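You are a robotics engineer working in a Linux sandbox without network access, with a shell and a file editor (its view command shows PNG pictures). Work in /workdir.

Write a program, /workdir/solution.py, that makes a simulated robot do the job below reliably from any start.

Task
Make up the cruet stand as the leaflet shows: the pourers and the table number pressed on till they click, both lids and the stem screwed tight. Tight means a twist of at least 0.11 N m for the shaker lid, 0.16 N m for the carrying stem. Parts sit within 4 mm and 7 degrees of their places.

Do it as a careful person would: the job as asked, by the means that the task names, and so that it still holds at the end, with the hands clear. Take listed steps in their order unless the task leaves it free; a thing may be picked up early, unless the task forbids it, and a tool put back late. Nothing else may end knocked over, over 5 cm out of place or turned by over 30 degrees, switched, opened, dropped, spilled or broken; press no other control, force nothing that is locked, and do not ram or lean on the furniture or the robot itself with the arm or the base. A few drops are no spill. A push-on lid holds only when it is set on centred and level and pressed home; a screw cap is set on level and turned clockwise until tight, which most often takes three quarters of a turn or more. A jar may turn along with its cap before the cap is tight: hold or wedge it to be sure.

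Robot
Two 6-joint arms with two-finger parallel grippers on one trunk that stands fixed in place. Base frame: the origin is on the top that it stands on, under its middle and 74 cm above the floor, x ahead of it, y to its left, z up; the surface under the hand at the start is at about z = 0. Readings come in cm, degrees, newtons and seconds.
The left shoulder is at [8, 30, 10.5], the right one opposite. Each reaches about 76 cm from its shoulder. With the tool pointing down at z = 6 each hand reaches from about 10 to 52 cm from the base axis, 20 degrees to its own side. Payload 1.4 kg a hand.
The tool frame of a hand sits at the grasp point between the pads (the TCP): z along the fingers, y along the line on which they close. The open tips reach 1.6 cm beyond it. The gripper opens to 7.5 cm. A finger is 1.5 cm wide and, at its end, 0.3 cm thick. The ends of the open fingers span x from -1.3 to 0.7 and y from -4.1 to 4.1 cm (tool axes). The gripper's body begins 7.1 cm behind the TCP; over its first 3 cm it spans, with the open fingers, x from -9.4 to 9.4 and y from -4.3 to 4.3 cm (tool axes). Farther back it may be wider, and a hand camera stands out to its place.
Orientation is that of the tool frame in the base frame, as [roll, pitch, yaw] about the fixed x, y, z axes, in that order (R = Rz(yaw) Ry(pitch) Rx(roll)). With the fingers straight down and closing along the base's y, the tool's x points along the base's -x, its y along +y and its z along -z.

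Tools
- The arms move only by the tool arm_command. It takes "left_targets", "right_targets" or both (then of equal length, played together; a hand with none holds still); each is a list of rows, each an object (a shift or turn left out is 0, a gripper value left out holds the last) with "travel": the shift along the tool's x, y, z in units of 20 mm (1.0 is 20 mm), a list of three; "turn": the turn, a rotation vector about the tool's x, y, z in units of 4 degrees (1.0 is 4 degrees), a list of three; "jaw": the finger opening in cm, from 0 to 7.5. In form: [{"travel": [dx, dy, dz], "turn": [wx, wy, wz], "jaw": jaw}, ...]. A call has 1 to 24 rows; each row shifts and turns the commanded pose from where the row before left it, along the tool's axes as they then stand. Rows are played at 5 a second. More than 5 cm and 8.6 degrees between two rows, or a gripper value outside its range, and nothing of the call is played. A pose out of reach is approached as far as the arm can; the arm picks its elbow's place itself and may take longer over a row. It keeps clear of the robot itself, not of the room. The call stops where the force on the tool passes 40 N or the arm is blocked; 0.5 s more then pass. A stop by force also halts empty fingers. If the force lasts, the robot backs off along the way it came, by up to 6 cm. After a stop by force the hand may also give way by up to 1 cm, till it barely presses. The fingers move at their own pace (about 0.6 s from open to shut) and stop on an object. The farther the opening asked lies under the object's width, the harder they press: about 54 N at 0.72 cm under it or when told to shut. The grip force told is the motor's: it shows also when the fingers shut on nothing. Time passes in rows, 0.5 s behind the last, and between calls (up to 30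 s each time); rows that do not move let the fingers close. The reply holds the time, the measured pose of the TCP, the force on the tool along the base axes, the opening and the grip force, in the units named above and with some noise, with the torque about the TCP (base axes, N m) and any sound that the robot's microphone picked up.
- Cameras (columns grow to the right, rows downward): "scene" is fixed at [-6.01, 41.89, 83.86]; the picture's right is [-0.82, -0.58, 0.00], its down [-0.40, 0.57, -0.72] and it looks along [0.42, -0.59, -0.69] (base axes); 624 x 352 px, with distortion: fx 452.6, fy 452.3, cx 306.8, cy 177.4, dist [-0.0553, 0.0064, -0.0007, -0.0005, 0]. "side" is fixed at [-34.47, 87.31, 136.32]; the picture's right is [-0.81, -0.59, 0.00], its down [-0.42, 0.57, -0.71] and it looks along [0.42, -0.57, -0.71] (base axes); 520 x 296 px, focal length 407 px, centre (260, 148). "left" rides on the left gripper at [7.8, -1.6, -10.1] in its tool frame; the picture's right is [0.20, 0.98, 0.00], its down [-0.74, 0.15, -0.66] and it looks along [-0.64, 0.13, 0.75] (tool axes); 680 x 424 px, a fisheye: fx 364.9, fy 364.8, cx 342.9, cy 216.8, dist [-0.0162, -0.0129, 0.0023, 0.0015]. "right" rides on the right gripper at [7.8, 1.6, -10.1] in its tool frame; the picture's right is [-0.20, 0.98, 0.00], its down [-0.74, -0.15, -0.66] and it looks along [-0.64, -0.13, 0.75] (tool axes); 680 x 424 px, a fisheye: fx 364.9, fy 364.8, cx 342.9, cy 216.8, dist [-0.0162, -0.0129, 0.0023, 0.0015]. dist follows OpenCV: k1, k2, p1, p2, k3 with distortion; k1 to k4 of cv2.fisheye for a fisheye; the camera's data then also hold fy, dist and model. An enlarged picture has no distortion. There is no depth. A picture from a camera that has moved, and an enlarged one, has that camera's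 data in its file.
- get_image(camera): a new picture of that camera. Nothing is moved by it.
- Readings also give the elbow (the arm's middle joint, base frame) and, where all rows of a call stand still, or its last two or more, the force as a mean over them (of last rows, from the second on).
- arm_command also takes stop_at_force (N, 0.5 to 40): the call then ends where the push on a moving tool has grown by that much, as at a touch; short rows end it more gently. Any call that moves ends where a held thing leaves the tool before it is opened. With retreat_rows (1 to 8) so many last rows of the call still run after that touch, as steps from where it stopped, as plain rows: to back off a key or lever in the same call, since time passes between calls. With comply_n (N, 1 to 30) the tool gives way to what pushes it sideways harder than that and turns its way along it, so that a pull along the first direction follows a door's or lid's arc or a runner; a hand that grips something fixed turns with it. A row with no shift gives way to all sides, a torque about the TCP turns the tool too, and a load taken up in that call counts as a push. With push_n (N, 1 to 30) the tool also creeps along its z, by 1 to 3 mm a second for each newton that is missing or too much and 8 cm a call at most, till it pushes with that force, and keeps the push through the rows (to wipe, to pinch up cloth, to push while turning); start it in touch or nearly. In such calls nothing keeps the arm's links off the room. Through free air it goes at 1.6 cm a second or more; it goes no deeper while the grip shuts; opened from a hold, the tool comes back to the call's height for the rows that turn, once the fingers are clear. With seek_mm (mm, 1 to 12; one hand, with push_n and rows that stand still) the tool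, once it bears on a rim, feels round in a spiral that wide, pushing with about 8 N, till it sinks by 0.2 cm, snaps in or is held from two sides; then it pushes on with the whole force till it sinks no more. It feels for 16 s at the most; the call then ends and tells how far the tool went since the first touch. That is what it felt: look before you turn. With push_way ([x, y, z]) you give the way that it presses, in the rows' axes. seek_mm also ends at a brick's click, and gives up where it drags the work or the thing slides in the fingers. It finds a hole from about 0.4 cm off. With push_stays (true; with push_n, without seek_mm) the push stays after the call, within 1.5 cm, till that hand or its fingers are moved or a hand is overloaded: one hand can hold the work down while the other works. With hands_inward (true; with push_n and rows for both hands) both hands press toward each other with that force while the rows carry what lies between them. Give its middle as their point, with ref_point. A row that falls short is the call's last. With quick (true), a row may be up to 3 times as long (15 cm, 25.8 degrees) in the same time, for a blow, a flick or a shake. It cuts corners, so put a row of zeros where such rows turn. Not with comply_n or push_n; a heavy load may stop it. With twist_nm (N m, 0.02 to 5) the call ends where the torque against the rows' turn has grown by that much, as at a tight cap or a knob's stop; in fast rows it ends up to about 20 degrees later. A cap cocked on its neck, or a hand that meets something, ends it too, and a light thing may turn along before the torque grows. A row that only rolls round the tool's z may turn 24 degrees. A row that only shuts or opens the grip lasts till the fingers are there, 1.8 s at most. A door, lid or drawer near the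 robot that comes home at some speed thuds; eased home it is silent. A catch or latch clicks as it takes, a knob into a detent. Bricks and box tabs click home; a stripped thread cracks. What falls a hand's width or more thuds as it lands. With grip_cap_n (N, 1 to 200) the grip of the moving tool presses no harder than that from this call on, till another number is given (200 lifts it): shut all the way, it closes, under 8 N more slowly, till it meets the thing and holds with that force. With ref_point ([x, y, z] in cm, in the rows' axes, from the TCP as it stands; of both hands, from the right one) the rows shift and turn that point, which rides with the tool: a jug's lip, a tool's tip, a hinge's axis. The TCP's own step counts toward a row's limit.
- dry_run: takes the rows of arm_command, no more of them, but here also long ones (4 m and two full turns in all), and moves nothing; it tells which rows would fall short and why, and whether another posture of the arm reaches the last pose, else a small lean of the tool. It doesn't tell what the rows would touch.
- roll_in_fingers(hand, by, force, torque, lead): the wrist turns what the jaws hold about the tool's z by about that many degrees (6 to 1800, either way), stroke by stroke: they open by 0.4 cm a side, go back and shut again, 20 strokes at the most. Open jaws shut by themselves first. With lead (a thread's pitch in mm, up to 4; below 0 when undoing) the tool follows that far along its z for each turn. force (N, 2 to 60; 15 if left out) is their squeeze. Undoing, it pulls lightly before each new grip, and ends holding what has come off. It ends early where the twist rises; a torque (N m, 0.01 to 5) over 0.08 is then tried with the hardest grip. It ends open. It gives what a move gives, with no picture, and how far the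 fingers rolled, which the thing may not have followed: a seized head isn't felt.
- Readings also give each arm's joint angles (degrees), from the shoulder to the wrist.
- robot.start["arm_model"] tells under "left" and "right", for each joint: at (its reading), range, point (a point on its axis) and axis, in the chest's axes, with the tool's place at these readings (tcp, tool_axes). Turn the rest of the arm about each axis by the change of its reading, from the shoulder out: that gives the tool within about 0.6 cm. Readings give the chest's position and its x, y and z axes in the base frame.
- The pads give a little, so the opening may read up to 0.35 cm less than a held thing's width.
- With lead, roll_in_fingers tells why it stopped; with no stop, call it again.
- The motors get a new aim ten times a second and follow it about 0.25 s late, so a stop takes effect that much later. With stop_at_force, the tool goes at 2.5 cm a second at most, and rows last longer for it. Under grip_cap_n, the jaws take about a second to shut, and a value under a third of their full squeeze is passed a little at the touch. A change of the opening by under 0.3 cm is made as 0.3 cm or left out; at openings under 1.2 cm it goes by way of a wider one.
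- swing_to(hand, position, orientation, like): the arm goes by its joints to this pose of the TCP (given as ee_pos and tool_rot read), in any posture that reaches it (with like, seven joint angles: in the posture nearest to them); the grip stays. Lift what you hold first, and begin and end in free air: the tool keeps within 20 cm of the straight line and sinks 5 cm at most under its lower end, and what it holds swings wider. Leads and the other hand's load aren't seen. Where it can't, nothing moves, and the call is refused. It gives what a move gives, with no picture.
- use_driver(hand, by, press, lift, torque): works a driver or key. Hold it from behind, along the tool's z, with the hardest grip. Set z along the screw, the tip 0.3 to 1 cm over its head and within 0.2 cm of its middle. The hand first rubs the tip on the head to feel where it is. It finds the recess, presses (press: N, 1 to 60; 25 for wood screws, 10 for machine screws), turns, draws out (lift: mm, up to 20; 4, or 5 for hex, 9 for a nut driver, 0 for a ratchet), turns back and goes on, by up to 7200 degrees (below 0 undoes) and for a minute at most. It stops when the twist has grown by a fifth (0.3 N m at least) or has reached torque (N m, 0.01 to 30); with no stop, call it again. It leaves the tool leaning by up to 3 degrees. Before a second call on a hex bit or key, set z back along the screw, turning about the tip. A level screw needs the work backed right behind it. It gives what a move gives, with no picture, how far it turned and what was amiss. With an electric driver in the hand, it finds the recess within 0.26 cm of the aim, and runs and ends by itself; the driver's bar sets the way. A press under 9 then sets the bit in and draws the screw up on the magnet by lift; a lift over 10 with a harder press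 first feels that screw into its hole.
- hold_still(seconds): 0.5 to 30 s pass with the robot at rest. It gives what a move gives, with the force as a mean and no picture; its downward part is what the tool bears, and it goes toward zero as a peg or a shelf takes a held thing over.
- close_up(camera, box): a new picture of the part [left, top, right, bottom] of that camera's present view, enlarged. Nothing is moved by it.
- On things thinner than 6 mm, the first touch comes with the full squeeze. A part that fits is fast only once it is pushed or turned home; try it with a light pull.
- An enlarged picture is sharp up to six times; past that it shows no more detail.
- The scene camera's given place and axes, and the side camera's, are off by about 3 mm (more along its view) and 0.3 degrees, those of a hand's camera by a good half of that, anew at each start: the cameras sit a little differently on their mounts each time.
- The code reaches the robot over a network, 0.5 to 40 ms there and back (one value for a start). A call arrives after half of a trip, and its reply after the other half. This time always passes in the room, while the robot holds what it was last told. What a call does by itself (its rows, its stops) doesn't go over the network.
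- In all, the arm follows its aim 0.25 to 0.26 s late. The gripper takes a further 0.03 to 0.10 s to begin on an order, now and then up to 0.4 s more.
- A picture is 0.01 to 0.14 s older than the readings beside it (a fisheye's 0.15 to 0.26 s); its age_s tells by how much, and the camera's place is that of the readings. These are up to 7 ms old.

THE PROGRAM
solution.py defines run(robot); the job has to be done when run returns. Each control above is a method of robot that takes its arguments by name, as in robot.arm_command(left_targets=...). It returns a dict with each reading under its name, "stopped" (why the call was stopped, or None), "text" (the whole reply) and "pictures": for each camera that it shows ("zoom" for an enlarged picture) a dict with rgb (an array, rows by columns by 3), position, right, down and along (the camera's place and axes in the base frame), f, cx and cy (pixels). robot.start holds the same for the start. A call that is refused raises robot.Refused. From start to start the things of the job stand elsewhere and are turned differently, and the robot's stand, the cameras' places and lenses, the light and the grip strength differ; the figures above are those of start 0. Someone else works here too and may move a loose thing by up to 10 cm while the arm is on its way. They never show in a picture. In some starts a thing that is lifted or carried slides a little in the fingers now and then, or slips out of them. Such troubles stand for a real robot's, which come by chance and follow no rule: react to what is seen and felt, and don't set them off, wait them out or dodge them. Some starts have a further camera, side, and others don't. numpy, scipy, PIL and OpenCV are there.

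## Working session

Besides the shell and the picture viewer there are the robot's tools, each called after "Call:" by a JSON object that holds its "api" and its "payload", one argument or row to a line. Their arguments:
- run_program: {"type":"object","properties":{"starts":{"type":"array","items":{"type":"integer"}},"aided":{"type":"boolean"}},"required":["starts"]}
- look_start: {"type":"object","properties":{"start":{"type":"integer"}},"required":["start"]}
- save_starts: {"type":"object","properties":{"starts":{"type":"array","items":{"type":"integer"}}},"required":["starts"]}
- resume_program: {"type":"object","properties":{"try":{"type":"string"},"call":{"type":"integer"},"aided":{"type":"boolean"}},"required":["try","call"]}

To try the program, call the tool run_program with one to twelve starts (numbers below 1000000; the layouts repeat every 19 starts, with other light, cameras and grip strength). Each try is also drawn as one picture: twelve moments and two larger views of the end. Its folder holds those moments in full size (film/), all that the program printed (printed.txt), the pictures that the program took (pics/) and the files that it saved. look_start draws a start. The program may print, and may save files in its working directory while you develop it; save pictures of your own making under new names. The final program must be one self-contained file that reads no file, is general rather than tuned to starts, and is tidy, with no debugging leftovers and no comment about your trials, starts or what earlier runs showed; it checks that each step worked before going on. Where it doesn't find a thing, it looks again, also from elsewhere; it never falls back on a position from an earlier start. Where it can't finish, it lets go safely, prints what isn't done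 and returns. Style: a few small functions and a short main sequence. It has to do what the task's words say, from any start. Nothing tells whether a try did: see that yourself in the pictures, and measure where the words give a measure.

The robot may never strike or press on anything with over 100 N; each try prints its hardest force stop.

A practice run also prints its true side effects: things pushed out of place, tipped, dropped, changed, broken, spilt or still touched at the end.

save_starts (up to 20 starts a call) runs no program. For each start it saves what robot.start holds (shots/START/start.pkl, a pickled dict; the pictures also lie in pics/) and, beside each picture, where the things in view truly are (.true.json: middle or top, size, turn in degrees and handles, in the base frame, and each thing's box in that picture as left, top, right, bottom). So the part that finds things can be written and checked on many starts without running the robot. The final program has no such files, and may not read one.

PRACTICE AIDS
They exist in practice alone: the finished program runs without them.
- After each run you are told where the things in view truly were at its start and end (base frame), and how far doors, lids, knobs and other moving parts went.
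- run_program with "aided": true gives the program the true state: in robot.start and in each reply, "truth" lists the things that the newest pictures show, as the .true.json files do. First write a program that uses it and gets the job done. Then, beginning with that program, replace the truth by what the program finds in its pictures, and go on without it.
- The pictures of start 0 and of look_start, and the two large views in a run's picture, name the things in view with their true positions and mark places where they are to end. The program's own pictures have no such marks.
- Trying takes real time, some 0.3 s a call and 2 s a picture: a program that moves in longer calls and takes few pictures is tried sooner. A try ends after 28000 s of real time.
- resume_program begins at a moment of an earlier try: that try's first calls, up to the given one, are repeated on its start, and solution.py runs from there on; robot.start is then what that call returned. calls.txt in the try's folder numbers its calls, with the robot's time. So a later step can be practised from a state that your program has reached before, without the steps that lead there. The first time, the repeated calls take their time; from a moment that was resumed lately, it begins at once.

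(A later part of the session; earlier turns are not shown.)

```bash
cd /workdir; cat src/m4_world.py
```

```text
# ---------------------------------------------------------------- what is known of the room

class Belief:
    """A Kalman filter over the errors of all bodies."""

    def __init__(self):
        self.cov, self.bodies = np.zeros((0, 0)), []

    def add(self, body, spread):
        slot = slice(len(self.cov), len(self.cov) + len(spread))
        self.cov = np.pad(self.cov, (0, len(spread)))
        self.cov[slot, slot] = np.diag(np.square(spread))
        self.bodies.append(body)
        return slot

    def whiten(self, rows, noise):
        """The root of a measurement's covariance, and the gain from the whitened measurement to the errors."""
        root = np.linalg.cholesky(rows @ self.cov @ rows.T + np.diag(np.square(noise)))
        return root, np.linalg.solve(root, rows @ self.cov).T

    def update(self, gain, u, share):
        self.cov -= gain @ share @ gain.T
        step = gain @ u
        for body in self.bodies:
            body.correct(step[body.slot])

    def state(self):
        return self.cov.copy(), [dict(vars(body)) for body in self.bodies]

    def restore(self, state):
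        self.cov = state[0].copy()
        for body, values in zip(self.bodies, state[1]):
            vars(body).update(values)

    def transform(self, slot, rows):
        self.cov[slot] = rows @ self.cov
        self.cov[:, slot] = self.cov @ rows.T


def spread(turn, at):
    return np.r_[np.ones(3) * turn, np.ones(3) * at]


class Body:
    """Something rigid whose pose on its parent is estimated."""

    def __init__(self, parent, local, doubt, shape=None, name=''):
        self.parent, self.local, self.shape, self.name, self.misses = parent, local, shape, name, 0
        self.belief = parent.belief if parent else Belief()
        self.slot = self.belief.add(self, doubt)

    @property
    def T(self):
        return self.parent.T @ self.local if self.parent else self.local

    def chain(self):
        """This body and all that carry it."""
        return [self] + (self.parent.chain() if self.parent else [])

    def correct(self, step):
        self.local = nudge(self.local, step)

    def motion(self):
        """How the errors turn and shift this body in the room."""
        rows = self.parent.motion() if self.parent else np.zeros((6, len(self.belief.cov)))
        rows[:, self.slot] += adjoint(self.T)
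        return rows

    def error(self, other):
        """How the errors turn and shift this body, in its own axes, against another."""
        return adjoint(inv(self.T)) @ (self.motion() - other.motion())

    def doubt(self, other):
        rows = self.error(other)
        return rows @ self.belief.cov @ rows.T

    def loosen(self, turn, at, about=None):
        """Allow for an unknown turn and shift of that size, in the room's axes or about some pose."""
        axes = adjoint(inv(self.T) @ (shift(*self.T[:3, 3]) if about is None else about))
        self.belief.cov[self.slot, self.slot] += axes * spread(turn, at) ** 2 @ axes.T

    def attach(self, parent):
        self.belief.transform(self.slot, self.error(parent))
        self.parent, self.local = parent, inv(parent.T) @ self.T

    def put(self, parent, local, turn, at):
        """Forget what was known of this body and start again from a pose."""
        self.belief.transform(self.slot, np.zeros((6, len(self.belief.cov))))
        self.parent, self.local, self.misses = parent, local, 0
        self.loosen(turn, at)

    def constrain(self, other, misfit, noise):
        """Take in that misfit(pose on the other body) is about zero."""
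        T = inv(other.T) @ self.T
        slope = np.array([misfit(nudge(T, step)) - misfit(T) for step in np.eye(6) / 1e3]).T * 1e3
        root, gain = self.belief.whiten(slope @ self.error(other), noise)
        self.belief.update(gain, np.linalg.solve(root, -misfit(T)), np.eye(len(root)))

    def distance(self, points):
        """From points to this body's solids; under zero within them."""
        P, nearest = apply(inv(self.T), points), np.full(len(points), 99.0)
        corners = self.shape.mesh.quads[::7, 0]
        near = ((P > corners.min(0) - 9) & (P < corners.max(0) + 9)).all(1)
        P = P[near]
        for s in self.shape.solids:
            x, y = np.abs(P[:, 0] - s.x) - s.half_x, np.abs(P[:, 1] - s.y) - s.half_y
            flat = outside(x, y) - s.radius
            flat = np.abs(flat) - s.wall if s.wall else flat
            nearest[near] = np.minimum(nearest[near], outside(flat, np.maximum(s.low - P[:, 2], P[:, 2] - s.high)))
        return nearest


def outside(a, b):
    return np.hypot(np.maximum(a, 0), np.maximum(b, 0)) + np.minimum(np.maximum(a, b), 0)


def read_pose(reply, hand):
    return frame(Rotation.from_euler('xyz', reply[hand + '_tool_rot'], degrees=True).as_matrix(), reply[hand + '_ee_pos'])


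class Arm(Body):
    """An arm whose joints differ from their readings by an offset, a slope, their play and a slow drift."""
    PLAY = np.array([.22, .22, .22, .22, .22, .42])
    STIFFNESS = np.radians([80, 80, 80, 10, 10, 10])
    DRIFT = .4

    def __init__(self, robot, table, name):
        super().__init__(table, None, np.repeat([2, .6, .08, self.DRIFT], 6), name=name)
        self.robot, self.errors = robot, np.r_[np.zeros(12), self.PLAY, np.zeros(6)]
        self.base = np.r_[robot.start['arm_model'][name]['point'][0][:2], robot.start['chest position'][2]]
        self.fingers = {side: Body(self, np.eye(4), spread(.1, .02), shape) for side, shape in FINGERS.items()}
        self.read, self.lag = inverse(self.base, read_pose(robot.start, name)), np.zeros(6)
        self.held, self.shut, self.heard, self.shy, self.side = None, False, '', 0, np.sign(self.base[1])
        self.sense(robot.start)
        self.aim = self.given
        self.mount = inv(self.given) @ Picture(robot.start['pictures'][name]).given
        self.camera = Body(self, self.mount, spread(.17, (.13, .13, .22)), name=name)

    def lookout(self, towards):
        """A high pose from which the hand's camera sees the table in that direction."""
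        return forward(self.base, self.errors[:6] + [np.clip(towards, -70, 70), -10, 3, 83, 0, 0])[-1]

    @property
    def home(self):
        return self.lookout(25 * self.side)

    def spare(self, q):
        """How far joint angles are from the nearest end of a range."""
        return np.minimum(q - self.errors[:6] - LOW, HIGH - q + self.errors[:6]).min(-1)

    def terms(self, read, lag):
        return np.hstack([np.eye(6), np.diag((read - [0, 30, -10, 55, 0, 0]) / 40), np.diag(lag), np.eye(6)])

    @property
    def q(self):
        return self.read + self.terms(self.read, self.lag) @ self.errors

    @property
    def T(self):
        return forward(self.base, self.q)[-1]

    def correct(self, step):
        self.errors = self.errors + step

    def motion(self):
        joints = np.array([adjoint(T)[:, :3] @ axis for T, axis in zip(forward(self.base, self.q), AXES)]).T
        rows = np.zeros((6, len(self.belief.cov)))
        rows[:, self.slot] = joints @ self.terms(self.read, self.lag)
        return rows

    def drift(self, travel):
        keep, slot = np.exp(-travel / 50), slice(self.slot.stop - 6, self.slot.stop)
        self.errors = np.r_[self.errors[:-6], keep * self.errors[-6:]]
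        self.belief.transform(slot, np.eye(len(self.belief.cov))[slot] * keep)
        self.belief.cov[slot, slot] += np.eye(6) * self.DRIFT ** 2 * (1 - keep ** 2)

    def sense(self, reply, corners=()):
        """Take in the readings after a move that went by these joint readings."""
        self.reply, self.given, self.jaw = reply, read_pose(reply, self.name), reply[self.name + '_grip_width']
        travel = 0
        for read in [*corners, inverse(self.base, self.given)]:
            self.lag = np.clip(self.lag - (read - self.read) / self.PLAY, -1, 1)
            travel, self.read = travel + length(read - self.read), read
        self.drift(travel)
        for side, finger in self.fingers.items():
            finger.local = shift(y=side * self.jaw / 2)

    def reading_for(self, q, lag):
        return np.clip(q - self.terms(q - self.errors[:6], lag) @ self.errors, LOW + 1.5, HIGH - 1.5)

    def play(self, poses, corners=(), touching=False, **options):
        """Command poses, given as they would be read, and tell why the move ended early, if it did.
        In free air the aim is then taken to be where the tool is. An arm that has met the other grows shy of it."""
        poses = spaced(np.concatenate([[self.aim], poses]))
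        steps = change(np.concatenate([[self.aim], poses[:-1]]), poses)
        rows = [dict(travel=list(step[3:] / 2), turn=list(step[:3] / 4)) for step in steps]
        for first in range(0, len(rows), 24):
            reply = self.robot.arm_command(**{self.name + '_targets': rows[first:first + 24]}, **options)
            self.heard += reply.get('heard') or ''
            self.shy = min(self.shy + 1.5 * ('meet the other arm' in reply['text']), 6)
            short = re.search(r'out of reach.*?(\d+)', reply['text'])
            if stopped := reply['stopped'] or short and 'out of reach':
                poses, corners = poses[:first + int(short[1])] if short else poses, ()
                break
        self.sense(reply, corners)
        self.aim = poses[-1] if touching and not reply['stopped'] else self.given
        if self.held and self.jaw < self.held.shape.grip.width - 1:
            part, self.held, self.shut = self.held, None, False
            part.put(self.parent, shift(*part.T[:2, 3]), 0, 0)
            raise Missing(part)
        return stopped

    def follow(self, corners, pace=2.5):
        """Move by the joints through true joint angles."""
        ways = np.diff([self.q, *corners], axis=0)
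        reads = [self.reading_for(q, -np.clip(way / self.PLAY, -1, 1)) for q, way in zip(corners, ways)]
        poses = []
        for a, b in zip([self.read] + reads, reads):
            fine = forward(self.base, np.linspace(a, b, 9))[-1]
            steps = change(fine[:-1], fine[1:])
            count = int(12 * max(length(steps[:, 3:]).max() / pace, length(steps[:, :3]).max() / 7.5)) + 2
            eased = (1 - np.cos(np.linspace(0, np.pi, count + 1)[1:, None])) / 2
            poses += list(forward(self.base, a + eased * (b - a))[-1])
        stopped = self.play(np.array(poses + poses[-1:]), reads[:-1])
        if stopped and (stopped != 'out of reach' or length(self.q - corners[-1]) > 5):
            raise Trouble(f'the {self.name} arm was stopped: {stopped}')

    def pressing(self, q, at, way=-Z):
        """How far the joints' aims must be set off, per newton, for the tool to bear on a point."""
        levers = [np.cross(T[..., :3, :3] @ axis, at - T[..., :3, 3]) @ way for T, axis in zip(forward(self.base, q), AXES)]
        return np.stack(levers, -1) / 100 / self.STIFFNESS

    def line(self, goal, pace=.6, turn=5, pivot=None, press=None, way=-Z, **options):
        """Move the tool, or a pivot that rides with it, straight to a true pose. With press, it is in touch with
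        something and comes to bear straight down with that many newtons."""
        offset = inv(self.T) @ (self.T if pivot is None else pivot)
        step = change(self.T @ offset, goal @ offset)
        count = int(max(length(step[3:]) / pace, length(step[:3]) / turn, 0 if press is None else 3)) + 1
        shares = np.r_[np.arange(1, count + 1) / count, 1][:, None]
        q = inverse(self.base, nudge(self.T @ offset, shares * step) @ inv(offset))
        reads = np.array([self.reading_for(a, np.clip(self.lag - (a - self.q) / self.PLAY, -1, 1)) for a in q])
        if press is not None:
            ramp, at = np.minimum(shares * count / 4, 1), (forward(self.base, q)[-1] @ offset)[:, :3, 3]
            reads += (1 - ramp) * (inverse(self.base, self.aim) - self.read) + ramp * press * self.pressing(q, at, way)
        return self.play(forward(self.base, reads)[-1], touching=press is not None, **options)

    def settle(self, goal, way):
        """Come to a pose with every joint turning as it will when the tool goes on in that way, so that no play is left."""
        q = inverse(self.base, goal)
        back = inverse(self.base, shift(*-way) @ goal) - q
        self.follow([q + np.where(back < -.15, np.minimum(back, -.9), np.maximum(back, .9)), q], pace=.8)

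    def grip(self, jaw):
        self.shut = jaw == 0
        self.sense(self.robot.arm_command(**{self.name + '_targets': [dict(jaw=float(min(jaw, 7.5))), {}, {}]}))

    def bulk(self):
        return self.balls(self.q, self.jaw)

    def balls(self, q, jaw, fingers=True):
        """Balls (x, y, z, radius) that fill the hand, what it holds, and the links, at these joint angles."""
        hand = [(FINGER_BALLS + [0, jaw / 2, 0, 0]) * [1, side, 1, 1] for side in (-1, 1) if fingers]
        hand += [[[*self.mount[:3, 3] - 1.3 * self.mount[:3, 2], 2]], HAND_BALLS]
        if self.held and fingers:
            skin = self.held.shape.mesh.quads[:, 0]
            hand.append(np.pad(apply(self.held.local, skin[::len(skin) // 90 | 1]), ((0, 0), (0, 1))))
        frames = forward(self.base, q)
        groups = [(frames[-1], np.concatenate(hand))] + [(frames[i], balls) for i, balls in LINK_BALLS.items()]
        centres = np.concatenate([apply(T, balls[:, :3]) for T, balls in groups], -2)
        radii = np.concatenate([balls[:, 3:] for _, balls in groups])
        return np.concatenate([centres, np.broadcast_to(radii, centres.shape[:-1] + (1,))], -1)


class Room:
    """The robot, its cameras and the things on the table."""

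    def __init__(self, robot):
        self.robot, self.things = robot, []
        self.table = Body(None, np.eye(4), np.zeros(6))
        self.belief = self.table.belief
        self.arms = [Arm(robot, self.table, name) for name in ('left', 'right')]
        self.lenses = {name: Picture(data) for name, data in robot.start['pictures'].items()}
        self.scene = Body(self.table, self.lenses['scene'].given, spread(.3, (.3, .3, .5)), name='scene')
        self.cameras = [arm.camera for arm in self.arms] + [self.scene]

    def other(self, arm):
        return self.arms[arm is self.arms[0]]

    def view(self, camera, picture):
        """The estimated pose from which a picture was taken."""
        if camera is self.scene:
            return camera.T @ inv(self.lenses[camera.name].given) @ picture.given
        return camera.T @ inv(camera.parent.given @ camera.parent.mount) @ picture.given

    def snap(self, camera, at=None, half=8):
        """A new picture; enlarged, if a point is given, to about half cm round it. None if that is not in view."""
        lens = self.lenses[camera.name]
        if at is None:
            return Picture(self.robot.get_image(camera=camera.name)['pictures'][camera.name], lens)
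        Q = apply(inv(camera.T), at)
        uv, reach = lens.project(Q), max(half * lens.focal[0] / length(Q), 24)
        if Q[2] < 0 or not lens.inside(uv, 10):
            return None
        box = np.clip([uv - reach, uv + reach], 0, lens.size).astype(int).ravel().tolist()
        return Picture(self.robot.close_up(camera=camera.name, box=box)['pictures']['zoom'], lens)

    def stage(self, camera, picture):
        """The bodies in a picture with their meshes and poses, and what else hides them, in the camera's frame."""
        back, bodies = inv(self.view(camera, picture)), []
        for body in self.things + [finger for arm in self.arms for finger in arm.fingers.values()]:
            Q = apply(back @ body.T, body.shape.mesh.quads[::11, 0])
            if np.any((Q[:, 2] > 1) & picture.inside(picture.project(Q), -20)):
                bodies.append(body)
        balls = np.concatenate([arm.balls(arm.q, 0, False) for arm in self.arms if arm is not camera.parent])
        return (bodies, [(body.shape.mesh, back @ body.T) for body in bodies],
                [(PALM, back @ arm.T) for arm in self.arms], np.c_[apply(back, balls[:, :3]), balls[:, 3]])

    def look(self, camera, at=None, half=8, picture=None):
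        """Correct the belief by a picture. Gives, for each body that should be well in view, how much of it was found."""
        picture = picture or self.snap(camera, at, half)
        bodies, placed, others, balls = self.stage(camera, picture) if picture else [[]] * 4
        if not bodies:
            return {}
        rows = np.concatenate([np.pad(body.error(camera), ((0, 1), (0, 0))) for body in bodies])
        noise = np.concatenate([np.r_[spread(.15, .02 + .0004 * length(T[:3, 3])),
                                      .4 + .015 * picture.focal[0] / length(T[:3, 3])] for _, T in placed])
        root, gain = self.belief.whiten(rows, noise)
        u, told, found, seen = fit(picture, placed, others, balls, root)
        self.belief.update(gain, u, np.eye(len(u)) - inv(np.eye(len(u)) + told))
        DBG.looked(self, camera, picture, bodies, found, seen, u)  # dbg
        for body, share, amount in zip(bodies, found, seen):
            if amount > 20 or share > .4:
                body.misses = (body.misses + 1) * (share < .15)
        return {body: share for body, share, amount in zip(bodies, found, seen) if amount > 10}
```

```bash
cd /workdir; cat src/m5_plan.py
```

```text
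# ---------------------------------------------------------------- planning

def gaps(arm, q, jaw, things, theirs=None, graded=False):
    """The room left, at each row of joint angles, to the table, each thing, another arm's balls and the arm itself.
    Graded, it is counted in units of the error to be expected, which grows away from the fingertips."""
    balls = arm.balls(q, jaw)
    points, radii = balls[..., :3].reshape(-1, 3), balls[..., 3].ravel()
    tip = forward(arm.base, q[0])[-1] @ shift(z=1.6)
    scale = np.minimum(.2 + .06 * length(balls[0, :, :3] - tip[:3, 3]), 1.4) if graded else 1
    found = [np.where(radii < 4.4, points[:, 2], 99)]
    found += [thing.distance(points) for thing in things if thing is not arm.held]
    if theirs is not None:
        theirs, apart = np.r_[theirs[::2], theirs[theirs[:, 3] > 1.9]], np.full(len(points), 99.0)
        near = cdist(points, theirs[::5, :3]).min(1) < 20
        apart[near] = (cdist(points[near], theirs[:, :3]) - theirs[:, 3]).min(1)
        found.append(.7 * (apart - arm.shy) + .3 * radii)
    found = (np.array(found) - radii).reshape(len(found), len(q), -1)
    found = np.where(found > 0, found / scale, found).min(2).T
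    lens, links = balls[:, 2 * len(FINGER_BALLS), None], balls[:, -sum(map(len, LINK_BALLS.values())):-len(LINK_BALLS[3])]
    return np.c_[found, (length(links[..., :3] - lens[..., :3]) - links[..., 3] - lens[..., 3]).min(1)]


def effort(arm, poses, jaw, things, theirs=None):
    """The cost of each run of tool poses (the last axis of runs but two): high if it grazes something,
    infinite if it collides or is out of reach."""
    q = inverse(arm.base, poses)
    spare = arm.spare(q).min(-1)
    cost, able = np.full(spare.shape, np.inf), (spare > 4) & (np.abs(np.diff(q, axis=-2)).max((-1, -2), initial=0) < 60)
    if able.any():
        free = gaps(arm, q[able].reshape(-1, 6), jaw, things, theirs, True).reshape(able.sum(), q.shape[-2], -1).min(1)
        tight = 3 * np.exp(-free.clip(0)) + 25 * (.4 - free).clip(0) + 130 * (-free).clip(0)
        cost[able] = np.where(free.min(1) > -.5, tight.sum(1) + 2 * np.exp(-spare[able] / 8), np.inf)
    return cost


def detours(arm, ends, scatter):
    """Joint angles that a path may lead through: straight over its ends, or scattered about the way between them."""
    if not scatter:
        tools = forward(arm.base, ends)[-1]
        ways = Z - np.multiply.outer([0, .6], unit((tools[:, :3, 3] - arm.base) * [1, 1, 0]))
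        return inverse(arm.base, frame(np.eye(3), np.multiply.outer([4, 9, 14, 19], ways)) @ tools).reshape(-1, 6)
    blend = ends[0] + np.clip(RANDOM.uniform(-.5, 1.5, (150, 1)), 0, 1) * (ends[1] - ends[0])
    T = forward(arm.base, blend)[-1]
    T[:, :3, :3] = spin(Z, RANDOM.normal(0, 15 * scatter, 150))[:, :3, :3] @ T[:, :3, :3]
    T[:, :3, 3] += scatter * RANDOM.normal([-2, 0, 8], [4, 4, 4], (150, 3))
    return RANDOM.permutation(np.r_[inverse(arm.base, T), blend + scatter * RANDOM.normal([0, -8, 0, -5, 0, 0], 10, (150, 6))])


def route(room, arm, goal):
    """Corners of a free joint path to a pose, found in a road map. What is held upright stays so."""
    ends = np.array([arm.q, inverse(arm.base, goal)])
    clearance = partial(gaps, arm, jaw=arm.jaw, things=room.things, theirs=room.other(arm).bulk())
    at_ends, tools = clearance(ends), forward(arm.base, ends)[-1]
    upright = arm.held and (tilt(tools @ arm.held.local) < 15).all()

    def allowed(q):
        T = forward(arm.base, q)[-1]
        gone = cdist(T[:, :3, 3], tools[:, :3, 3]) + cdist(q, ends) / 8
        need = np.minimum(at_ends - .25 + .12 * gone[..., None], margin).min(1)
        fine = (clearance(q) > need).all(1) & (arm.spare(q) > min(3, arm.spare(ends).min() - .1))
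        return fine & (tilt(T @ arm.held.local) < slant) if upright else fine

    if at_ends[1, -2] < 2:
        return None
    overhead = detours(arm, ends, 0)
    for scatter, margin, slant in (0, 2.5, 16), (.6, 2.5, 16), (1.2, 2.5, 16), (0, 1.4, 28), (1, 1.4, 28), (2, 1.4, 28):
        fresh = np.r_[overhead, detours(arm, ends, scatter)] if scatter else overhead
        nodes = np.r_[ends, fresh[allowed(fresh)][:80]]
        if path := shortest(nodes, lambda a, b: allowed(np.linspace(a, b, int(length(b - a) / 2.5) + 3)).all()):
            return nodes[path]


def shortest(nodes, passable):
    """The way from the first node to the second. Its legs are tested only as they come into question."""
    weighed = nodes * [1, 1, 1, .7, .5, .4]
    cost, tested = cdist(weighed, weighed) + 6, set()
    for _ in range(2 * len(nodes) + 150):
        before, path = dijkstra(cost, indices=1, return_predecessors=True)[1], [0]
        if before[0] < 0:
            return None
        while path[-1] != 1:
            path.append(before[path[-1]])
        for a, b in sorted(set(zip(path, path[1:])) - tested, key=min):
            if not passable(nodes[a], nodes[b]):
                cost[a, b] = cost[b, a] = np.inf
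                break
            tested.add((a, b))
        else:
            return path[1:]


def travel(room, arm, goal, short=0, may_ask=True):
    """Go to a pose, or stop so many cm short of it. The other arm is drawn back if it is in the way."""
    if length(change(arm.T, goal)) < .3:
        return
    corners = route(room, arm, goal)
    if corners is None and may_ask and not room.other(arm).shut:
        travel(room, room.other(arm), room.other(arm).home, may_ask=False)
        corners = route(room, arm, goal)
    if corners is None:
        raise Trouble(f'no free way for the {arm.name} arm')
    if short:
        legs = np.linspace([arm.q, *corners[:-1]], corners, 30, axis=1)
        far = np.argwhere(length(forward(arm.base, legs)[-1][..., :3, 3] - goal[:3, 3]) > short)
        corners = [*corners[:far[-1, 0]], legs[tuple(far[-1])]] if len(far) else []
    if len(corners):
        arm.follow(corners, pace=2 if arm.held else 3.5)


def grasps(part, leans, T=np.eye(4)):
    """Tool poses in a part's frame, by lean and yaw. If it lies at pose T, one yaw closes the fingers level."""
    height, depth, _, yaws = part.shape.grip
    yaws = yaws + heading(T[2]) * (len(yaws) > 2)
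    return shift(z=height) @ leaning(yaws, np.reshape(leans, (-1, 1))) @ shift(-.15, 0, -depth)


def opening(part):
    return part.shape.grip.width + 1.7


def way_in(tool):
    """The direction in which a hand comes to a grasp."""
    return unit(tool[..., :3, 2] - .5 * Z)


def coming(tool, steps=(0, 1.5, 3, 5)):
    """The tool's poses on its way to a grasp."""
    return frame(np.eye(3), -way_in(tool)[..., None, :] * np.reshape(steps, (-1, 1))) @ tool[..., None, :, :]


def rising(tool, steps=(0, 2, 4.5)):
    return shift(z=np.array(steps)) @ tool[..., None, :, :]


def viewpoint(room, arm, target, busy):
    """A pose from which an arm's camera sees a point well, across the other arm's line of sight and out of the way
    of the poses at which that arm is busy."""
    yaw, lean, far = np.array(list(itertools.product(range(-150, 151, 15), (5, 20, 35), (26, 34, 42)))).T
    tools = leaning(yaw, lean)
    eyes = tools @ arm.mount
    tools[:, :3, 3] = target - far[:, None] * (eyes[:, :3, :3] @ unit(np.array([0, -.22, 1]))) - eyes[:, :3, 3]
    tools = np.r_[[arm.T], tools]
    cost = effort(arm, tools[:, None], 7.5, room.things, room.other(arm).bulk())
    tools, cost = tools[cost < np.inf], cost[cost < np.inf]
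    if not len(tools):
        return arm.T
    q, eyes, other = inverse(arm.base, tools), tools @ arm.mount, room.other(arm)
    sight = unit(target - eyes[:, :3, 3])
    lines = (target - sight[:, None] * np.linspace(3.5, 22, 14)[:, None]).reshape(-1, 3)
    clear = np.min([thing.distance(lines) for thing in room.things], 0).reshape(len(q), -1).min(1)
    aside = length(np.einsum('ijk,ij->ik', eyes[:, :3, :3], sight) - unit(np.array([0, -.22, 1])))
    cost += length(target - eyes[:, :3, 3]) / 25 + 60 * aside ** 4 + 3 * np.exp(-clear) + .6 * (length(q - arm.q) > 1)
    cost += 4 * np.exp(-gaps(arm, q, 7.5, room.things).min(1) / 2.5)
    mine, theirs = arm.balls(q, 7.5)[:, ::3], other.balls(inverse(other.base, np.array([*busy, other.T])), other.jaw)
    some, hand = theirs[:, ::3].reshape(-1, 4), theirs[0]
    apart = (cdist(mine[..., :3].reshape(-1, 3), some[:, :3]) - some[:, 3]).min(1).reshape(len(q), -1)
    clear = (cdist(lines, hand[:, :3]) - hand[:, 3]).min(1).reshape(len(q), -1).min(1)
    along = sight @ unit(target - (busy[0] @ other.mount)[:3, 3])
    cost += 20 * np.exp((other.shy - (apart - mine[..., 3]).min(1)) / 3) + 2 * np.exp(-clear.clip(0)) + 3 * along ** 2
    return tools[cost.argmin()]


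Seat = namedtuple('Seat', 'on local depth press twist thread', defaults=(0, 0, 0, 0))
Holds = namedtuple('Holds', 'cost tools q sweeps')
Plan = namedtuple('Plan', 'cost arm lean pick place sweep seat')
LEANS = np.arange(-150, 151, 5)


def seat_pose(seat, height=0.0):
    return shift(z=height) @ seat.on.T @ seat.local


def score(candidate):
    return candidate[0]


def working(arm, tools, seat, jaw, things, theirs):
    """For tool poses by lean and yaw, the cost of pressing or screwing from each, and the stroke to screw with."""
    cost = effort(arm, tools[..., None, :, :], jaw, things, theirs)
    q = inverse(arm.base, tools[cost < np.inf])
    if len(q):
        offset = seat.press * arm.pressing(q, seat_pose(seat)[:3, 3])
        able = (arm.spare(q + offset) > 2) & (gaps(arm, q + offset, jaw, [])[:, -1] > 1.5)
        cost[cost < np.inf] += np.where(able, (length(offset) / 14) ** 2, np.inf)
    counts = np.arange(11 if seat.twist else 1)[:, None, None]
    runs = np.cumsum([np.roll(cost, n, 1) for n in counts.flat], 0) / (counts + 1) + bool(seat.twist) * 20 / (counts + .01)
    return runs.min(0), 15 * runs.argmin(0)


def holds(room, things, part, seat, wanted=True, theirs=None):
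    """By arm, lean and yaw, the ways of taking or leaving a part at a seat among these things."""
    T, ghost, jaw, found = seat_pose(seat), copy(part), opening(part), []
    ghost.parent, ghost.local = None, T
    tools, others = T @ grasps(part, LEANS, T), [thing for thing in things if thing.name != part.name]
    for arm, leans in zip(room.arms, np.broadcast_to(wanted, (2, len(LEANS)))):
        fair = leans[:, None] & (np.abs(tools[..., 2, 1]) < .55) & (tools[..., 2, 2] < .4)
        cost, (work, sweeps) = np.full(fair.shape, np.inf), (0, 0 * fair)
        cost[fair] = effort(arm, coming(tools[fair]), jaw, others + [ghost], theirs) + effort(arm, rising(tools[fair]), jaw, others)
        if seat.press:
            work, sweeps = working(arm, tools, seat, jaw, others, theirs)
        found.append([cost + work, tools, inverse(arm.base, tools), sweeps])
    return Holds(*map(np.array, zip(*found)))


def carry(room, first, second, seat):
    """The best plan that joins the holds at two seats."""
    a, k, i, j = np.nonzero((first.cost[..., None] + second.cost[..., None, :]) < np.inf)
    swing = (first.q[a, k, i] - second.q[a, k, j]) / [150, 150, 150, 150, 90, 110]
    cost = first.cost[a, k, i] + second.cost[a, k, j] + np.sum(swing ** 2 + swing ** 4, 1) + np.abs(np.abs(LEANS[k]) - 20) / 60
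    if not len(cost):
        return Plan(np.inf, *[None] * 6)
    a, k, i, j = [index[cost.argmin()] for index in (a, k, i, j)]
    return Plan(cost.min(), room.arms[a], LEANS[k], first.tools[a, k, i], second.tools[a, k, j], second.sweeps[a, k, j], seat)


def rests(room, part):
    """Seats on the bare table between the arms. What comes in a socket is too slim to stand there."""
    places = np.array(list(itertools.product(range(20, 45, 4), range(-30, 31, 4), [.2])))
    places = places[np.min([thing.distance(places) for thing in room.things if thing is not part], 0) > 3.9]
    for place, lean in itertools.product(places[::len(places) // 14 + 1], list(part.shape.tilts)[bool(part.shape.socket):]):
        for yaw in range(0, 360 if lean % 180 else 180 if part.shape.turns else 1, 30):
            yield Seat(room.table, shift(*place[:2]) @ spin(Z, yaw) @ resting(part.shape, lean)[0])


def plan_move(room, part, seat, later=()):
    """How to take a part to its seat, or first to a rest where it can be gripped anew.
    If the part's turn has not come yet, later are the things as they will stand by then."""
    here = Seat(room.table, part.T)
    now, then, end = [holds(room, things or room.things, part, place) for things, place in (((), here), (later, here), (later, seat))]
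    best = carry(room, then, end, seat)
    if best.cost > (12 if tilt(part.T) > 45 else 45):
        choices = [(seat._replace(press=0, twist=0), then, later or room.things)]
        for rest, start, things in choices + [(rest, now, [*room.things, *later]) for rest in rests(room, part)]:
            there = holds(room, things, part, rest, np.minimum(start.cost, end.cost).min(2) < np.inf)
            plan = carry(room, start, there, rest)
            best = min(best, plan._replace(cost=plan.cost + carry(room, there, end, seat).cost), key=score)
    if best.cost == np.inf:
        raise Trouble(f'no way to take the {part.name}')
    return best
```

```bash
cd /workdir; cat src/m7_hands.py src/m8_task.py
```

```text
# ---------------------------------------------------------------- picking and placing

COLLAR_GRIPPED = 2.22  # Jaws that read wider on a standing pourer have caught the socket under it too.


def nearest(part, T, local, like):
    """Of the tool poses that hold a part at pose T, however it is turned about its axis, the one most like another."""
    tools = T @ spin(Z, [0, 180] if part.shape.turns else np.arange(360)) @ local
    return tools[np.sum(tools[:, :3, :3] * like[:3, :3], (1, 2)).argmax()]


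def grasp_on(part, plan, like):
    return nearest(part, part.T, grasps(part, plan.lean)[0, 0], like)


def seated(part, seat, slack=1):
    off = inv(seat_pose(seat)) @ part.T
    return length(off[:3, 3]) < .4 * slack and tilt(off) < 6 * slack


def pictures(room, arm, at):
    """A point as seen by the working hand, the other hand and the fixed camera."""
    views = (arm.camera, None), (room.other(arm).camera, at), (room.scene, at)
    return [(camera, picture) for camera, point in views if (picture := room.snap(camera, point))]


def watch(room, thing, shots):
    """Correct the belief by pictures. Gives how much of a thing each of them shows."""
    looks = [room.look(camera, picture=picture) for camera, picture in shots]
    return [look[thing] for look in looks if thing in look] or [0]


def unsettle(room, thing, doubt):
    """Allow for a thing having slid in the fingers or on the table."""
    if thing.parent in room.things:
        thing.loosen(0, (.03, .03, 0))
        unsettle(room, thing.parent, doubt)
    elif thing.parent in room.arms:
        thing.loosen(doubt * np.array([.7, 7, 3 * bool(thing.shape.turns)]), doubt * np.array([.6, .05, .6]), thing.parent.T)
    elif lying(thing.T):
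        thing.loosen((doubt, doubt, 4 * doubt), (doubt, doubt, .1 * doubt))
    else:
        thing.loosen((0, 0, 4 * doubt * bool(thing.shape.turns)), (doubt, doubt, 0))


def confirm(room, arm, thing, at=None):
    """Make sure that a thing is still about where it was, or as it was in the fingers.
    That it has moved is believed only where this explains the pictures clearly better."""
    shots = pictures(room, arm, middle(thing.shape, thing.T) if at is None else at)
    before, trials = room.belief.state(), []
    for doubt, order in (.2, shots), (1, shots), (1, shots[::-1]):
        room.belief.restore(before)
        unsettle(room, thing, doubt)
        shares = watch(room, thing, order)
        trials.append((np.mean(shares) - .07 * doubt, max(shares), room.belief.state()))
        DBG.log('  confirm', thing.name, doubt, np.round(shares, 2), DBG.err(thing))  # dbg
        if min(shares) > .3 and np.mean(shares) > .38:
            break
    _, best, after = max(trials, key=score)
    room.belief.restore(after if best > .27 else before)
    if best <= .27 and thing is not arm.held:
        raise Missing(thing)


def close_on(room, plan, part, like):
    """Bring the open hand round a part, looking on the way, and shut it."""
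    arm = plan.arm
    travel(room, arm, coming(grasp_on(part, plan, like), [5])[0])
    room.look(arm.camera)
    for _ in range(3):
        tool = grasp_on(part, plan, like)
        arm.settle(coming(tool, [3])[0], way_in(tool))
        if room.look(arm.camera).get(part, 1) < .2:
            confirm(room, arm, part)
        miss = change(arm.T, coming(grasp_on(part, plan, like), [3])[0])
        DBG.log('  hover', part.name, DBG.err(part), 'miss', miss, 'sd', np.sqrt(np.diag(part.doubt(arm))))  # dbg
        if length(miss[3:]) < .25:
            break
    shut(arm, part, grasp_on(part, plan, like))


def shut(arm, part, tool):
    arm.line(tool)
    arm.grip(0)
    DBG.log('  gripped', part.name, arm.jaw, arm.reply[arm.name + '_grasp_force'], DBG.err(part))  # dbg
    if abs(arm.jaw - part.shape.grip.width + .15) > .45:
        let_go(arm, part)
        raise Missing(part)


def lift(room, arm, part):
    for thing in room.things:
        if thing.parent is part and thing.name == 'socket':
            thing.attach(room.table)
    part.attach(arm)
    arm.held = part
    part.loosen(2, .15)
    part.constrain(arm, lambda T: np.r_[apply(T, part.shape.grip.height * Z)[1], T[1, 2]], (.04, .015))
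    arm.drift(3)
    arm.line(shift(z=3.5) @ arm.T)
    room.look(arm.camera)


def inspect(room, part):
    """Go near a part that has toppled and see just how it lies."""
    cost, tools, *_ = holds(room, room.things, part, Seat(room.table, part.T))
    k = np.unravel_index(cost.argmin(), cost.shape)
    if cost[k] < np.inf:
        room.arms[k[0]].grip(7.5)
        travel(room, room.arms[k[0]], coming(tools[k], [5])[0], short=4)
    find_again(room, part)
    confirm(room, room.arms[k[0]], part)


def fetch(room, plan, part):
    """Take hold of a part, and lift it unless it already is where it is to be fastened."""
    arm, planned = plan.arm, part.T
    there = plan.seat.press and seated(part, plan.seat, 2.5)
    like = plan.place if there else plan.pick
    DBG.log('PLAN', part.name, '%.1f' % plan.cost, plan.arm.name, plan.lean, plan.sweep, plan.seat.on.name, *plan.seat.local[:3, 2:].T)  # dbg
    arm.grip(opening(part))
    travel(room, arm, coming(like, [5])[0], short=6)
    confirm(room, arm, part)
    if length(part.T[:3, 3] - planned[:3, 3]) > 1.5:
        raise Trouble(f'the {part.name} has moved')
    close_on(room, plan, part, like)
    if there:
        return
    if part.shape is POURER and not lying(part.T) and arm.jaw > COLLAR_GRIPPED:
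        arm.grip(opening(part))
        shut(arm, part, shift(z=.25) @ arm.T)
    lift(room, arm, part)


def align(room, plan, part):
    """Hold a part just over its seat, watched by the other hand."""
    arm, helper, seat = plan.arm, room.other(plan.arm), plan.seat

    def aim(height):
        return nearest(part, seat_pose(seat, seat.depth + height), inv(part.local), plan.place)

    travel(room, arm, aim(2.5), short=5)
    if seat.on is room.table:
        return travel(room, arm, aim(1))
    mouth = seat_pose(seat, seat.depth)
    busy = [aim(1), *turned(aim(0), mouth, np.linspace(0, plan.sweep, 4))]
    with suppress(Trouble):
        travel(room, helper, viewpoint(room, helper, mouth[:3, 3] + Z, busy), may_ask=False)
    room.look(helper.camera)
    confirm(room, arm, seat.on, mouth[:3, 3])
    travel(room, arm, aim(2.5))
    confirm(room, arm, part, mouth[:3, 3] + 2 * Z)
    for _ in range(4):
        arm.settle(aim(.7), -Z)
        if max(watch(room, part, pictures(room, arm, mouth[:3, 3] + Z))) < .3:
            confirm(room, arm, part, mouth[:3, 3] + Z)
        off = inv(seat_pose(seat, seat.depth)) @ part.T
        DBG.log('  align', part.name, DBG.err(part), '|', DBG.err(seat.on), 'off', off[:3, 3], 'tilt %.1f' % tilt(off), 'sd', np.sqrt(np.diag(part.doubt(seat.on))))  # dbg
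        if length(off[:2, 3]) < .08 and tilt(off) < 1.5 and length(change(arm.T, aim(.7))[:3]) < 2.5:
            break


def turned(tool, axis, angle):
    """A tool's pose after a clockwise turn about the plumb line through a pose."""
    return shift(*axis[:3, 3]) @ spin(Z, -angle) @ shift(*-axis[:3, 3]) @ tool


def set_down(arm, part, seat):
    """Lower a part into its seat till it bears."""
    def height():
        return part.T[2, 3] - seat_pose(seat)[2, 3]

    arm.heard = ''
    arm.line(shift(z=-height()) @ arm.T, pace=.3, press=0)
    arm.line(arm.T, pivot=part.T, press=4)
    DBG.log('  down', part.name, '%.2f' % height(), DBG.err(part), arm.reply[arm.name + '_force'])  # dbg
    if seat.depth and height() > seat.depth / 2 + .27:
        arm.line(arm.T, press=0)
        arm.line(shift(z=2) @ arm.T)
        raise Trouble(f'the {part.name} did not go into its place')
    arm.held = None
    part.attach(seat.on)
    part.loosen((1.5, 1.5, 0), .15)
    if seat.press:
        part.constrain(seat.on, lambda T: np.r_[T[:2, 3] - seat.local[:2, 3], T[:2, 2]], (.08, .08, .03, .03))


def let_go(arm, part):
    arm.line(arm.T, press=0)
    arm.grip(opening(part))
    arm.line(coming(arm.T, [5])[0], pace=1)


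# ---------------------------------------------------------------- fastening

def click(plan, part):
    """Press a part on, harder and harder, till it is heard to click."""
    arm = plan.arm
    for force in range(8, 37, 4):
        if 'snap' not in arm.heard:
            arm.line(arm.T, pivot=part.T, press=force)
            DBG.show('pushed %d' % force, arm, part, plan.seat.on)  # dbg
    if 'snap' not in arm.heard:
        raise Trouble(f'the {part.name} did not click')


def stroke(plan, part, angle):
    """Turn a part under a light press. Tells whether the twist stopped the hand."""
    arm = plan.arm
    arm.line(arm.T, pivot=part.T, press=10)
    stopped = arm.line(turned(arm.T, part.T, angle), turn=angle / 18, pivot=part.T, press=10, twist_nm=.3)
    DBG.show('turned %s' % stopped, arm, part, plan.seat.on)  # dbg
    return 'torque' in (stopped or '')


def wedged_stroke(plan, part):
    """Turn a lid while its shaker is jammed against the floor and the side of its ring. Gives the mean twist."""
    arm, seat, twists = plan.arm, plan.seat, []
    inwards = unit((seat.on.parent.T[:3, 3] - part.T[:3, 3]) * [1, 1, 0])
    for angle in 0, *[plan.sweep / 4] * 4:
        arm.line(turned(arm.T, part.T, angle), pivot=part.T, press=seat.press, way=inwards / 3.2 - Z)
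        twists.append(arm.reply[arm.name + '_moment'][2])
    DBG.show('wedged %s' % twists, arm, part, seat.on)  # dbg
    return np.mean(twists[1:])


def regrip(room, plan, part):
    """Open the fingers, turn them back round a part and shut them again."""
    arm = plan.arm
    arm.line(arm.T, press=0)
    arm.grip(part.shape.grip.width + 1.2)
    back = heading((grasp_on(part, plan, plan.place) @ inv(arm.T))[:3, 0])
    arm.line(turned(arm.T, part.T, -back), turn=7.5, pivot=part.T)
    part.loosen(0, (0, 0, .05))
    if part.shape is LID:
        part.parent.loosen(0, (.08, .08, 0))
    room.look(arm.camera)
    shut(arm, part, grasp_on(part, plan, plan.place))


def screw(room, plan, part):
    """Turn a part clockwise, stroke by stroke, till it has met the seat's twist again and again."""
    met = 0
    for gone in range(0, plan.seat.thread + 720, plan.sweep):
        if part.shape is not LID:
            met = (met + .5) * stroke(plan, part, 30 if met else plan.sweep)
        elif gone + plan.sweep > plan.seat.thread - 40:
            met += min(plan.sweep, 45) / 75 * (wedged_stroke(plan, part) > plan.seat.twist)
        else:
            stroke(plan, part, plan.sweep)
        if met >= 1:
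            return
        regrip(room, plan, part)
    raise Trouble(f'the {part.name} did not get tight')
# ---------------------------------------------------------------- the job

def steps(things):
    """The parts and their seats, in the leaflet's order."""
    stand, stem = things['stand'], things['stem']

    def in_ring(colour):
        return Seat(stand, shift(*RINGS[colour][:2], .9), 1.6)

    yield stem, Seat(stand, shift(*STUD, 1.45), 1.15, press=12, twist=.3, thread=1450)
    yield things['oil cruet'], in_ring('yellow')
    yield things['vinegar cruet'], in_ring('red')
    for pourer, below in ('first pourer', 'oil cruet'), ('second pourer', 'vinegar cruet'):
        yield things[pourer], Seat(things[below], shift(z=9.15), 1.45, press=24)
    yield things['salt shaker'], in_ring('white')
    yield things['pepper shaker'], in_ring('black')
    for lid, below in ('first lid', 'salt shaker'), ('second lid', 'pepper shaker'):
        yield things[lid], Seat(things[below], shift(z=4.95), 1.1, press=25, twist=.11, thread=540)
    yield things['toothpick holder'], in_ring('green')
    yield things['table number'], Seat(stem, shift(z=13.1), 1.2, press=24)


def attempt(room, plan, part):
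    """Bring a part that is in the fingers to its seat, fasten it and let go. Tells whether it sits there."""
    arm, seat = plan.arm, plan.seat
    if arm.held:
        align(room, plan, part)
        set_down(arm, part, seat)
    try:
        if seat.twist:
            screw(room, plan, part)
        elif seat.press:
            click(plan, part)
    finally:
        if arm.jaw < part.shape.grip.width + .5:
            let_go(arm, part)
    if not seat.press:
        part.loosen((1, 1, 0), .15)
        confirm(room, arm, part)
    DBG.show('done', arm, part, seat.on)  # dbg
    return seated(part, seat, 2) if seat.twist else bool(seat.press) or seated(part, seat)


def take_stock(room, part):
    """Look for whatever has gone missing, and for a part that has not shown yet."""
    for thing in sorted(room.things, key=lambda thing: len(thing.chain())):
        if thing.misses > 1 and (thing.shape.grip or thing.shape is STAND) and thing.parent not in room.arms:
            find_again(room, thing)
    if part not in room.things:
        find_again(room, part)
    if part not in room.things:
        raise Trouble('it was not found')


def mount(room, part, seat, later=()):
    """Get a part fast on its seat, trying again after whatever goes wrong. Gives the reason if it can't be done.
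    If its turn only comes later, it is at most moved to a handier place."""
    plan, reason = None, 'it does not stay in its place'
    for arm in room.arms:
        arm.shy = 0
    for _ in range(3 if later else 9):
        try:
            take_stock(room, part)
            if not (plan and plan.arm.held):
                if tilt(part.T) > 45:
                    inspect(room, part)
                plan = plan_move(room, part, seat, later)
                if later and (plan.seat.on is not room.table or plan.cost > 70):
                    return None
                fetch(room, plan, part)
            if attempt(room, plan, part) and plan.seat is seat:
                return part.put(seat.on, seat.local, .2, (.02, .02, .03) if seat.press else (.09, .09, .02))
            if later:
                return None
        except (Trouble, room.robot.Refused) as trouble:
            reason = str(trouble)
            DBG.trouble(room, trouble)  # dbg
    if plan and plan.arm.held:
        put_back(room, plan, part)
    return reason


def put_back(room, plan, part):
    """Lay a part that is still in the fingers down where it was taken from."""
    for _ in range(3):
        if plan.arm.held:
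            with suppress(Trouble, room.robot.Refused):
                attempt(room, plan._replace(place=plan.pick, seat=Seat(room.table, plan.pick @ part.local)), part)


def lay_out(room, things):
    """While the stand is bare, move the parts that lie where they could hardly be taken later."""
    future = {name: copy(thing) for name, thing in things.items()}
    for part, seat in steps(future):
        if tilt(part.T) > 45:
            mount(room, things[part.name], seat, list(future.values()))
        part.parent, part.local = seat.on, seat.local


def make_up(room):
    """Do the leaflet's steps, and tell of each that can't be done."""
    things = survey(room)
    lay_out(room, things)
    for part, seat in steps(things):
        if any(arm.held for arm in room.arms):
            reason = 'a hand is not free'
        elif things['stand'] not in seat.on.chain():
            reason = f'the {seat.on.name} is not on the stand'
        else:
            reason = mount(room, part, seat)
        if reason:
            print(f'Not done: the {part.name} ({reason})')
    DBG.things = things  # dbg


def run(robot):
    robot = DBG.wrap(robot)  # dbg
    room = Room(robot)
    try:
        make_up(room)
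    except (Trouble, robot.Refused) as trouble:
        print(f'Not done: the whole cruet stand ({trouble})')
    for arm in room.arms:
        with suppress(Trouble, robot.Refused):
            travel(room, arm, arm.home)
    DBG.final(room)  # dbg
```

```bash
cd /workdir; cat src/dbg.py; cat tmp/s2.py; cat tmp/sum.sh; cat dev/ed.py; ls runs | tail -50
```

```text
import builtins, pickle, time
np.set_printoptions(precision=2, suppress=True, linewidth=200)
class DBG:
    truth = []; n = 0; keep = True; dump = False; last = {}; t = 0; calls = 0; pics = []
    NAMES = {'stand': 'cruet stand base', 'oil': 'small oil cruet', 'vinegar': 'small vinegar cruet', 'salt': 'glazed salt shaker', 'pepper': 'glazed pepper shaker',
             'holder': 'toothpick holder', 'pourer': 'cruet pourer', 'lid': 'shaker lid', 'stem': 'carrying stem', 'number': 'table number', 'tray': 'cruet tray'}
    @staticmethod
    def log(*a):
        with open('log.txt', 'a') as f: builtins.print(f'[{DBG.calls}|{DBG.t:.0f}]', *a, file=f)
    @staticmethod
    def true(body):
        key = next((k for k in DBG.NAMES if k in body.name.split(' ')), None)
        c = [t for t in DBG.truth if key and t['name'] == DBG.NAMES[key] and 'size' in t]
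        if not c: return None
        return min(c, key=lambda t: length(apply(body.T, [0, 0, t['size'][2] / 2]) - t['centre']))
    @staticmethod
    def err(body):
        t = DBG.true(body)
        return '' if t is None else '%s tilt %.0f/%s' % (np.round(apply(body.T, [0, 0, t['size'][2] / 2]) - t['centre'], 2), tilt(body.T), t['tilt'])
    @staticmethod
    def looked(room, camera, p, bodies, found, seen, u):
        DBG.n += 1
        DBG.log('look', DBG.n, camera.name, '|u|=%.1f' % length(u), ' '.join('%s:%.2f/%d' % (b.name.replace(' ', '_') or 'f', f, s) for b, f, s in zip(bodies, found, seen) if s > 3))
        if DBG.keep:
            b, placed, others, balls = room.stage(camera, p)
            R = p.render(placed + others, balls)
            if DBG.dump: pickle.dump(({**p.__dict__, 'rgb': p.rgb.astype(np.uint8), 'tints': None}, [(x.name, T) for x, (_, T) in zip(b, placed)], [T for _, T in others], balls), open('d%03d.pkl' % DBG.n, 'wb'))
            im = (255 * (p.rgb[:, :, ::-1] / 255) ** .7).astype(np.uint8).copy()
            for m, T in placed:
                for x in p.outline(m, T, R)[1]: cv2.circle(im, tuple(np.rint(x * 16).astype(int).tolist()), 11, (255, 255, 0), -1, cv2.LINE_AA, 4)
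            cv2.imwrite('v%03d_%s.jpg' % (DBG.n, camera.name), im, [1, 88])
    @staticmethod
    def located(thing, q, T):
        b = copy(thing); b.parent, b.local = None, T
        others = [a for a, B in DBG.best if length(middle(thing.shape, B) - middle(thing.shape, T)) > 3]
        t = DBG.true(b)
        DBG.log('located', thing.name, '%.2f/%.2f' % (q, max(others + [0])), DBG.err(b) or T[:3, 3], 'axis %.0f' % heading(T[:3, 2]) if tilt(T) > 45 else 'yaw %.0f' % heading(T[:3, 0]), t and t['yaw'])
    @staticmethod
    def show(tag, arm, *parts):
        DBG.log('  ##', tag, arm.reply[arm.name+'_force'], arm.reply[arm.name+'_moment'], 'z %.2f' % arm.given[2,3], arm.jaw, *['%s %d %d |' % (t['centre'], t['yaw'], t['tilt']) for p in parts if (t := DBG.true(p))], DBG.err(parts[0]))
    @staticmethod
    def save(room, thing, views, area):
        for v in views:
            if not hasattr(v.picture, 'id'):
                v.picture.id = DBG.saved = getattr(DBG, 'saved', 0) + 1
                pickle.dump(({**v.picture.__dict__, 'rgb': v.picture.rgb.astype(np.uint8), 'tints': None, 'hues': None}, v.back, [(0 if m is PALM else 1 if m is FINGERS[1].mesh else -1, T) for m, T in v.hands], v.balls), open('p%03d.pkl' % DBG.saved, 'wb'))
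        with open('spots.pkl', 'ab') as f: pickle.dump((thing.name, [v.picture.id for v in views], area, [(t.name, t.T) for t in room.things], DBG.truth), f)
    @staticmethod
    def trouble(room, trouble):
        DBG.log('TROUBLE', trouble)
        with open('troubles.pkl', 'ab') as f: pickle.dump((DBG.calls, str(trouble), [(t.name, t.T, t.parent.name) for t in room.things], [(a.q, a.jaw) for a in room.arms], DBG.truth), f)
    @staticmethod
    def final(room):
        things = DBG.things
        room.snap(room.scene, things['stand'].T[:3, 3] + 6 * Z, 16)
        for camera in room.cameras: room.snap(camera)
        S = DBG.true(things['stand'])
        if S: DBG.log('FINAL', S['centre'], S['yaw'], *['\n   %s %s' % (p.name, (t := DBG.true(p)) and (apply(inv(shift(*S['centre'][:2]) @ spin(Z, S['yaw'] + 90)), t['centre']).round(1), t['yaw'] - S['yaw'], t['tilt'])) for p, _ in steps(things)])
    @staticmethod
    def wrap(robot):
        class W:
            def __getattr__(s, k):
                f = getattr(robot, k)
                if not callable(f) or k == 'Refused': return f
                def g(**kw):
                    r = f(**kw); DBG.calls += 1
                    if r.get('truth'):
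                        names = {t['name'] for t in r['truth']}
                        DBG.truth = r['truth'] + [t for t in DBG.truth if t['name'] not in names or (t['name'] in ('cruet tray', 'cruet pourer', 'shaker lid') and sum(u['name'] == t['name'] for u in r['truth']) < 2 and all(length(np.subtract(t['centre'], u['centre'])) > 2.5 for u in r['truth'] if u['name'] == t['name']))][:14]
                    DBG.t = r.get('time', DBG.t)
                    if k not in ('get_image', 'close_up'):
                        extra = {a: v for a, v in r.items() if not a.startswith(('left_', 'right_', 'chest')) and a not in ('text', 'truth', 'pictures', 'time') and v is not None and 'joints allow' not in a and not a.startswith(('stops so', 'stopped in'))}
                        opts = {a: v for a, v in kw.items() if not a.endswith('targets') and a != 'push_way'}
                        if extra or set(opts) - {'grip_cap_n'}:
                            h = 'left' if 'left_targets' in kw else 'right'
                            DBG.log('  call', h[0], opts, 'pos', r.get(h + '_ee_pos'), 'F', r.get(h + '_force'), 'M', r.get(h + '_moment'), extra)
                    return r
                return g
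        DBG.truth = robot.start.get('truth', [])
        return W()


exec(open('s1.py').read().split("if __name__=='__main__':\n    run=")[0])
def test(run,i,sp):
    name,ids,area,things,truth=sp[i]; DBG.truth=truth
    room=mkroom(things); views=[view(run,k) for k in ids]; t0=time.time()
    q,T=spot(room,views,KINDS[name],area)
    b=Body(room.table,T,np.zeros(6),KINDS[name],name)
    print(run[4:],i,name,'%.2f'%q,DBG.err(b),'ax %.0f'%heading(T[:3,2]) if lying(T) else 'yaw %.0f'%heading(T[:3,0]),'| others',' '.join('%.2f%s@%.0f'%(a,'L' if lying(B) else 'U',length(middle(b.shape,B)-middle(b.shape,T))) for a,B in DBG.best[1:4]),'%ds'%(time.time()-t0),flush=True)
if __name__=='__main__':
  for a in sys.argv[1:]:
    run,sel=a.split(':'); sp=spots(run)
    for i in range(min(len(sp),30)):
        if sel in sp[i][0] or str(i) in sel.split(','): test(run,i,sp)
#!/bin/bash
for d in "$@"; do echo "== $d"; grep -E 'PLAN|TROUBLE' $d/log.txt | sed -E 's/\[([0-9]+)\|[0-9]+\]/\1/; s/ +\[.*//; s/PLAN //; s/TROUBLE/!!/; s/ (stand|oil cruet|vinegar cruet|salt shaker|pepper shaker|stem) *$/ >/; s/first /1/; s/second /2/; s/toothpick |table | cruet| shaker|the //g; s/right /r/; s/left /l/; s/did not go into its place/nogo/; s/is not where it was/missing/; s/ 0 >/>/' | awk '{t=$0; sub(/^[0-9]+ /,"",t); if(t==p){printf "+"}else{printf "; %s", $0}; p=t} END {print ""}' | cut -c1-1100; done
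def sub(f,*pairs):
    s=open('/workdir/src/'+f).read()
    for a,b in zip(pairs[::2],pairs[1::2]):
        assert s.count(a)==1,(f,a,s.count(a)); s=s.replace(a,b)
    open('/workdir/src/'+f,'w').write(s)
def func(f,name,new):
    """replace a top-level function"""
    import re
    s=open('/workdir/src/'+f).read()
    m=re.search(r'^def %s\(.*?(?=^\S|\Z)'%name,s,re.S|re.M); m=re.search(r'^def %s\(.*?\n(?=\n\n\S|\n*\Z)'%name,s,re.S|re.M); assert m,name
    open('/workdir/src/'+f,'w').write(s[:m.start()]+new.strip('\n')+'\n'+s[m.end():] if new else s[:m.start()]+s[m.end():].lstrip('\n'))
002_start1
003_start0
004_start6
004_start8
005_start11
005_start12
005_start6
006_start6
007_start6
008_start6
009_start6
010_start6
011_start6
012_start6
013_start4
013_start6
013_start8
014_start19
014_start22
014_start29
014_start31
014_start33
014_start34
014_start36
014_start37
015_start38
015_start40
015_start41
015_start52
016_start40
017_start52
018_start52
019_start57
019_start60
019_start61
019_start64
019_start67
019_start71
020_start77
020_start78
020_start81
020_start82
020_start84
020_start85
020_start87
020_start88
020_start89
020_start91
020_start92
020_start93
```

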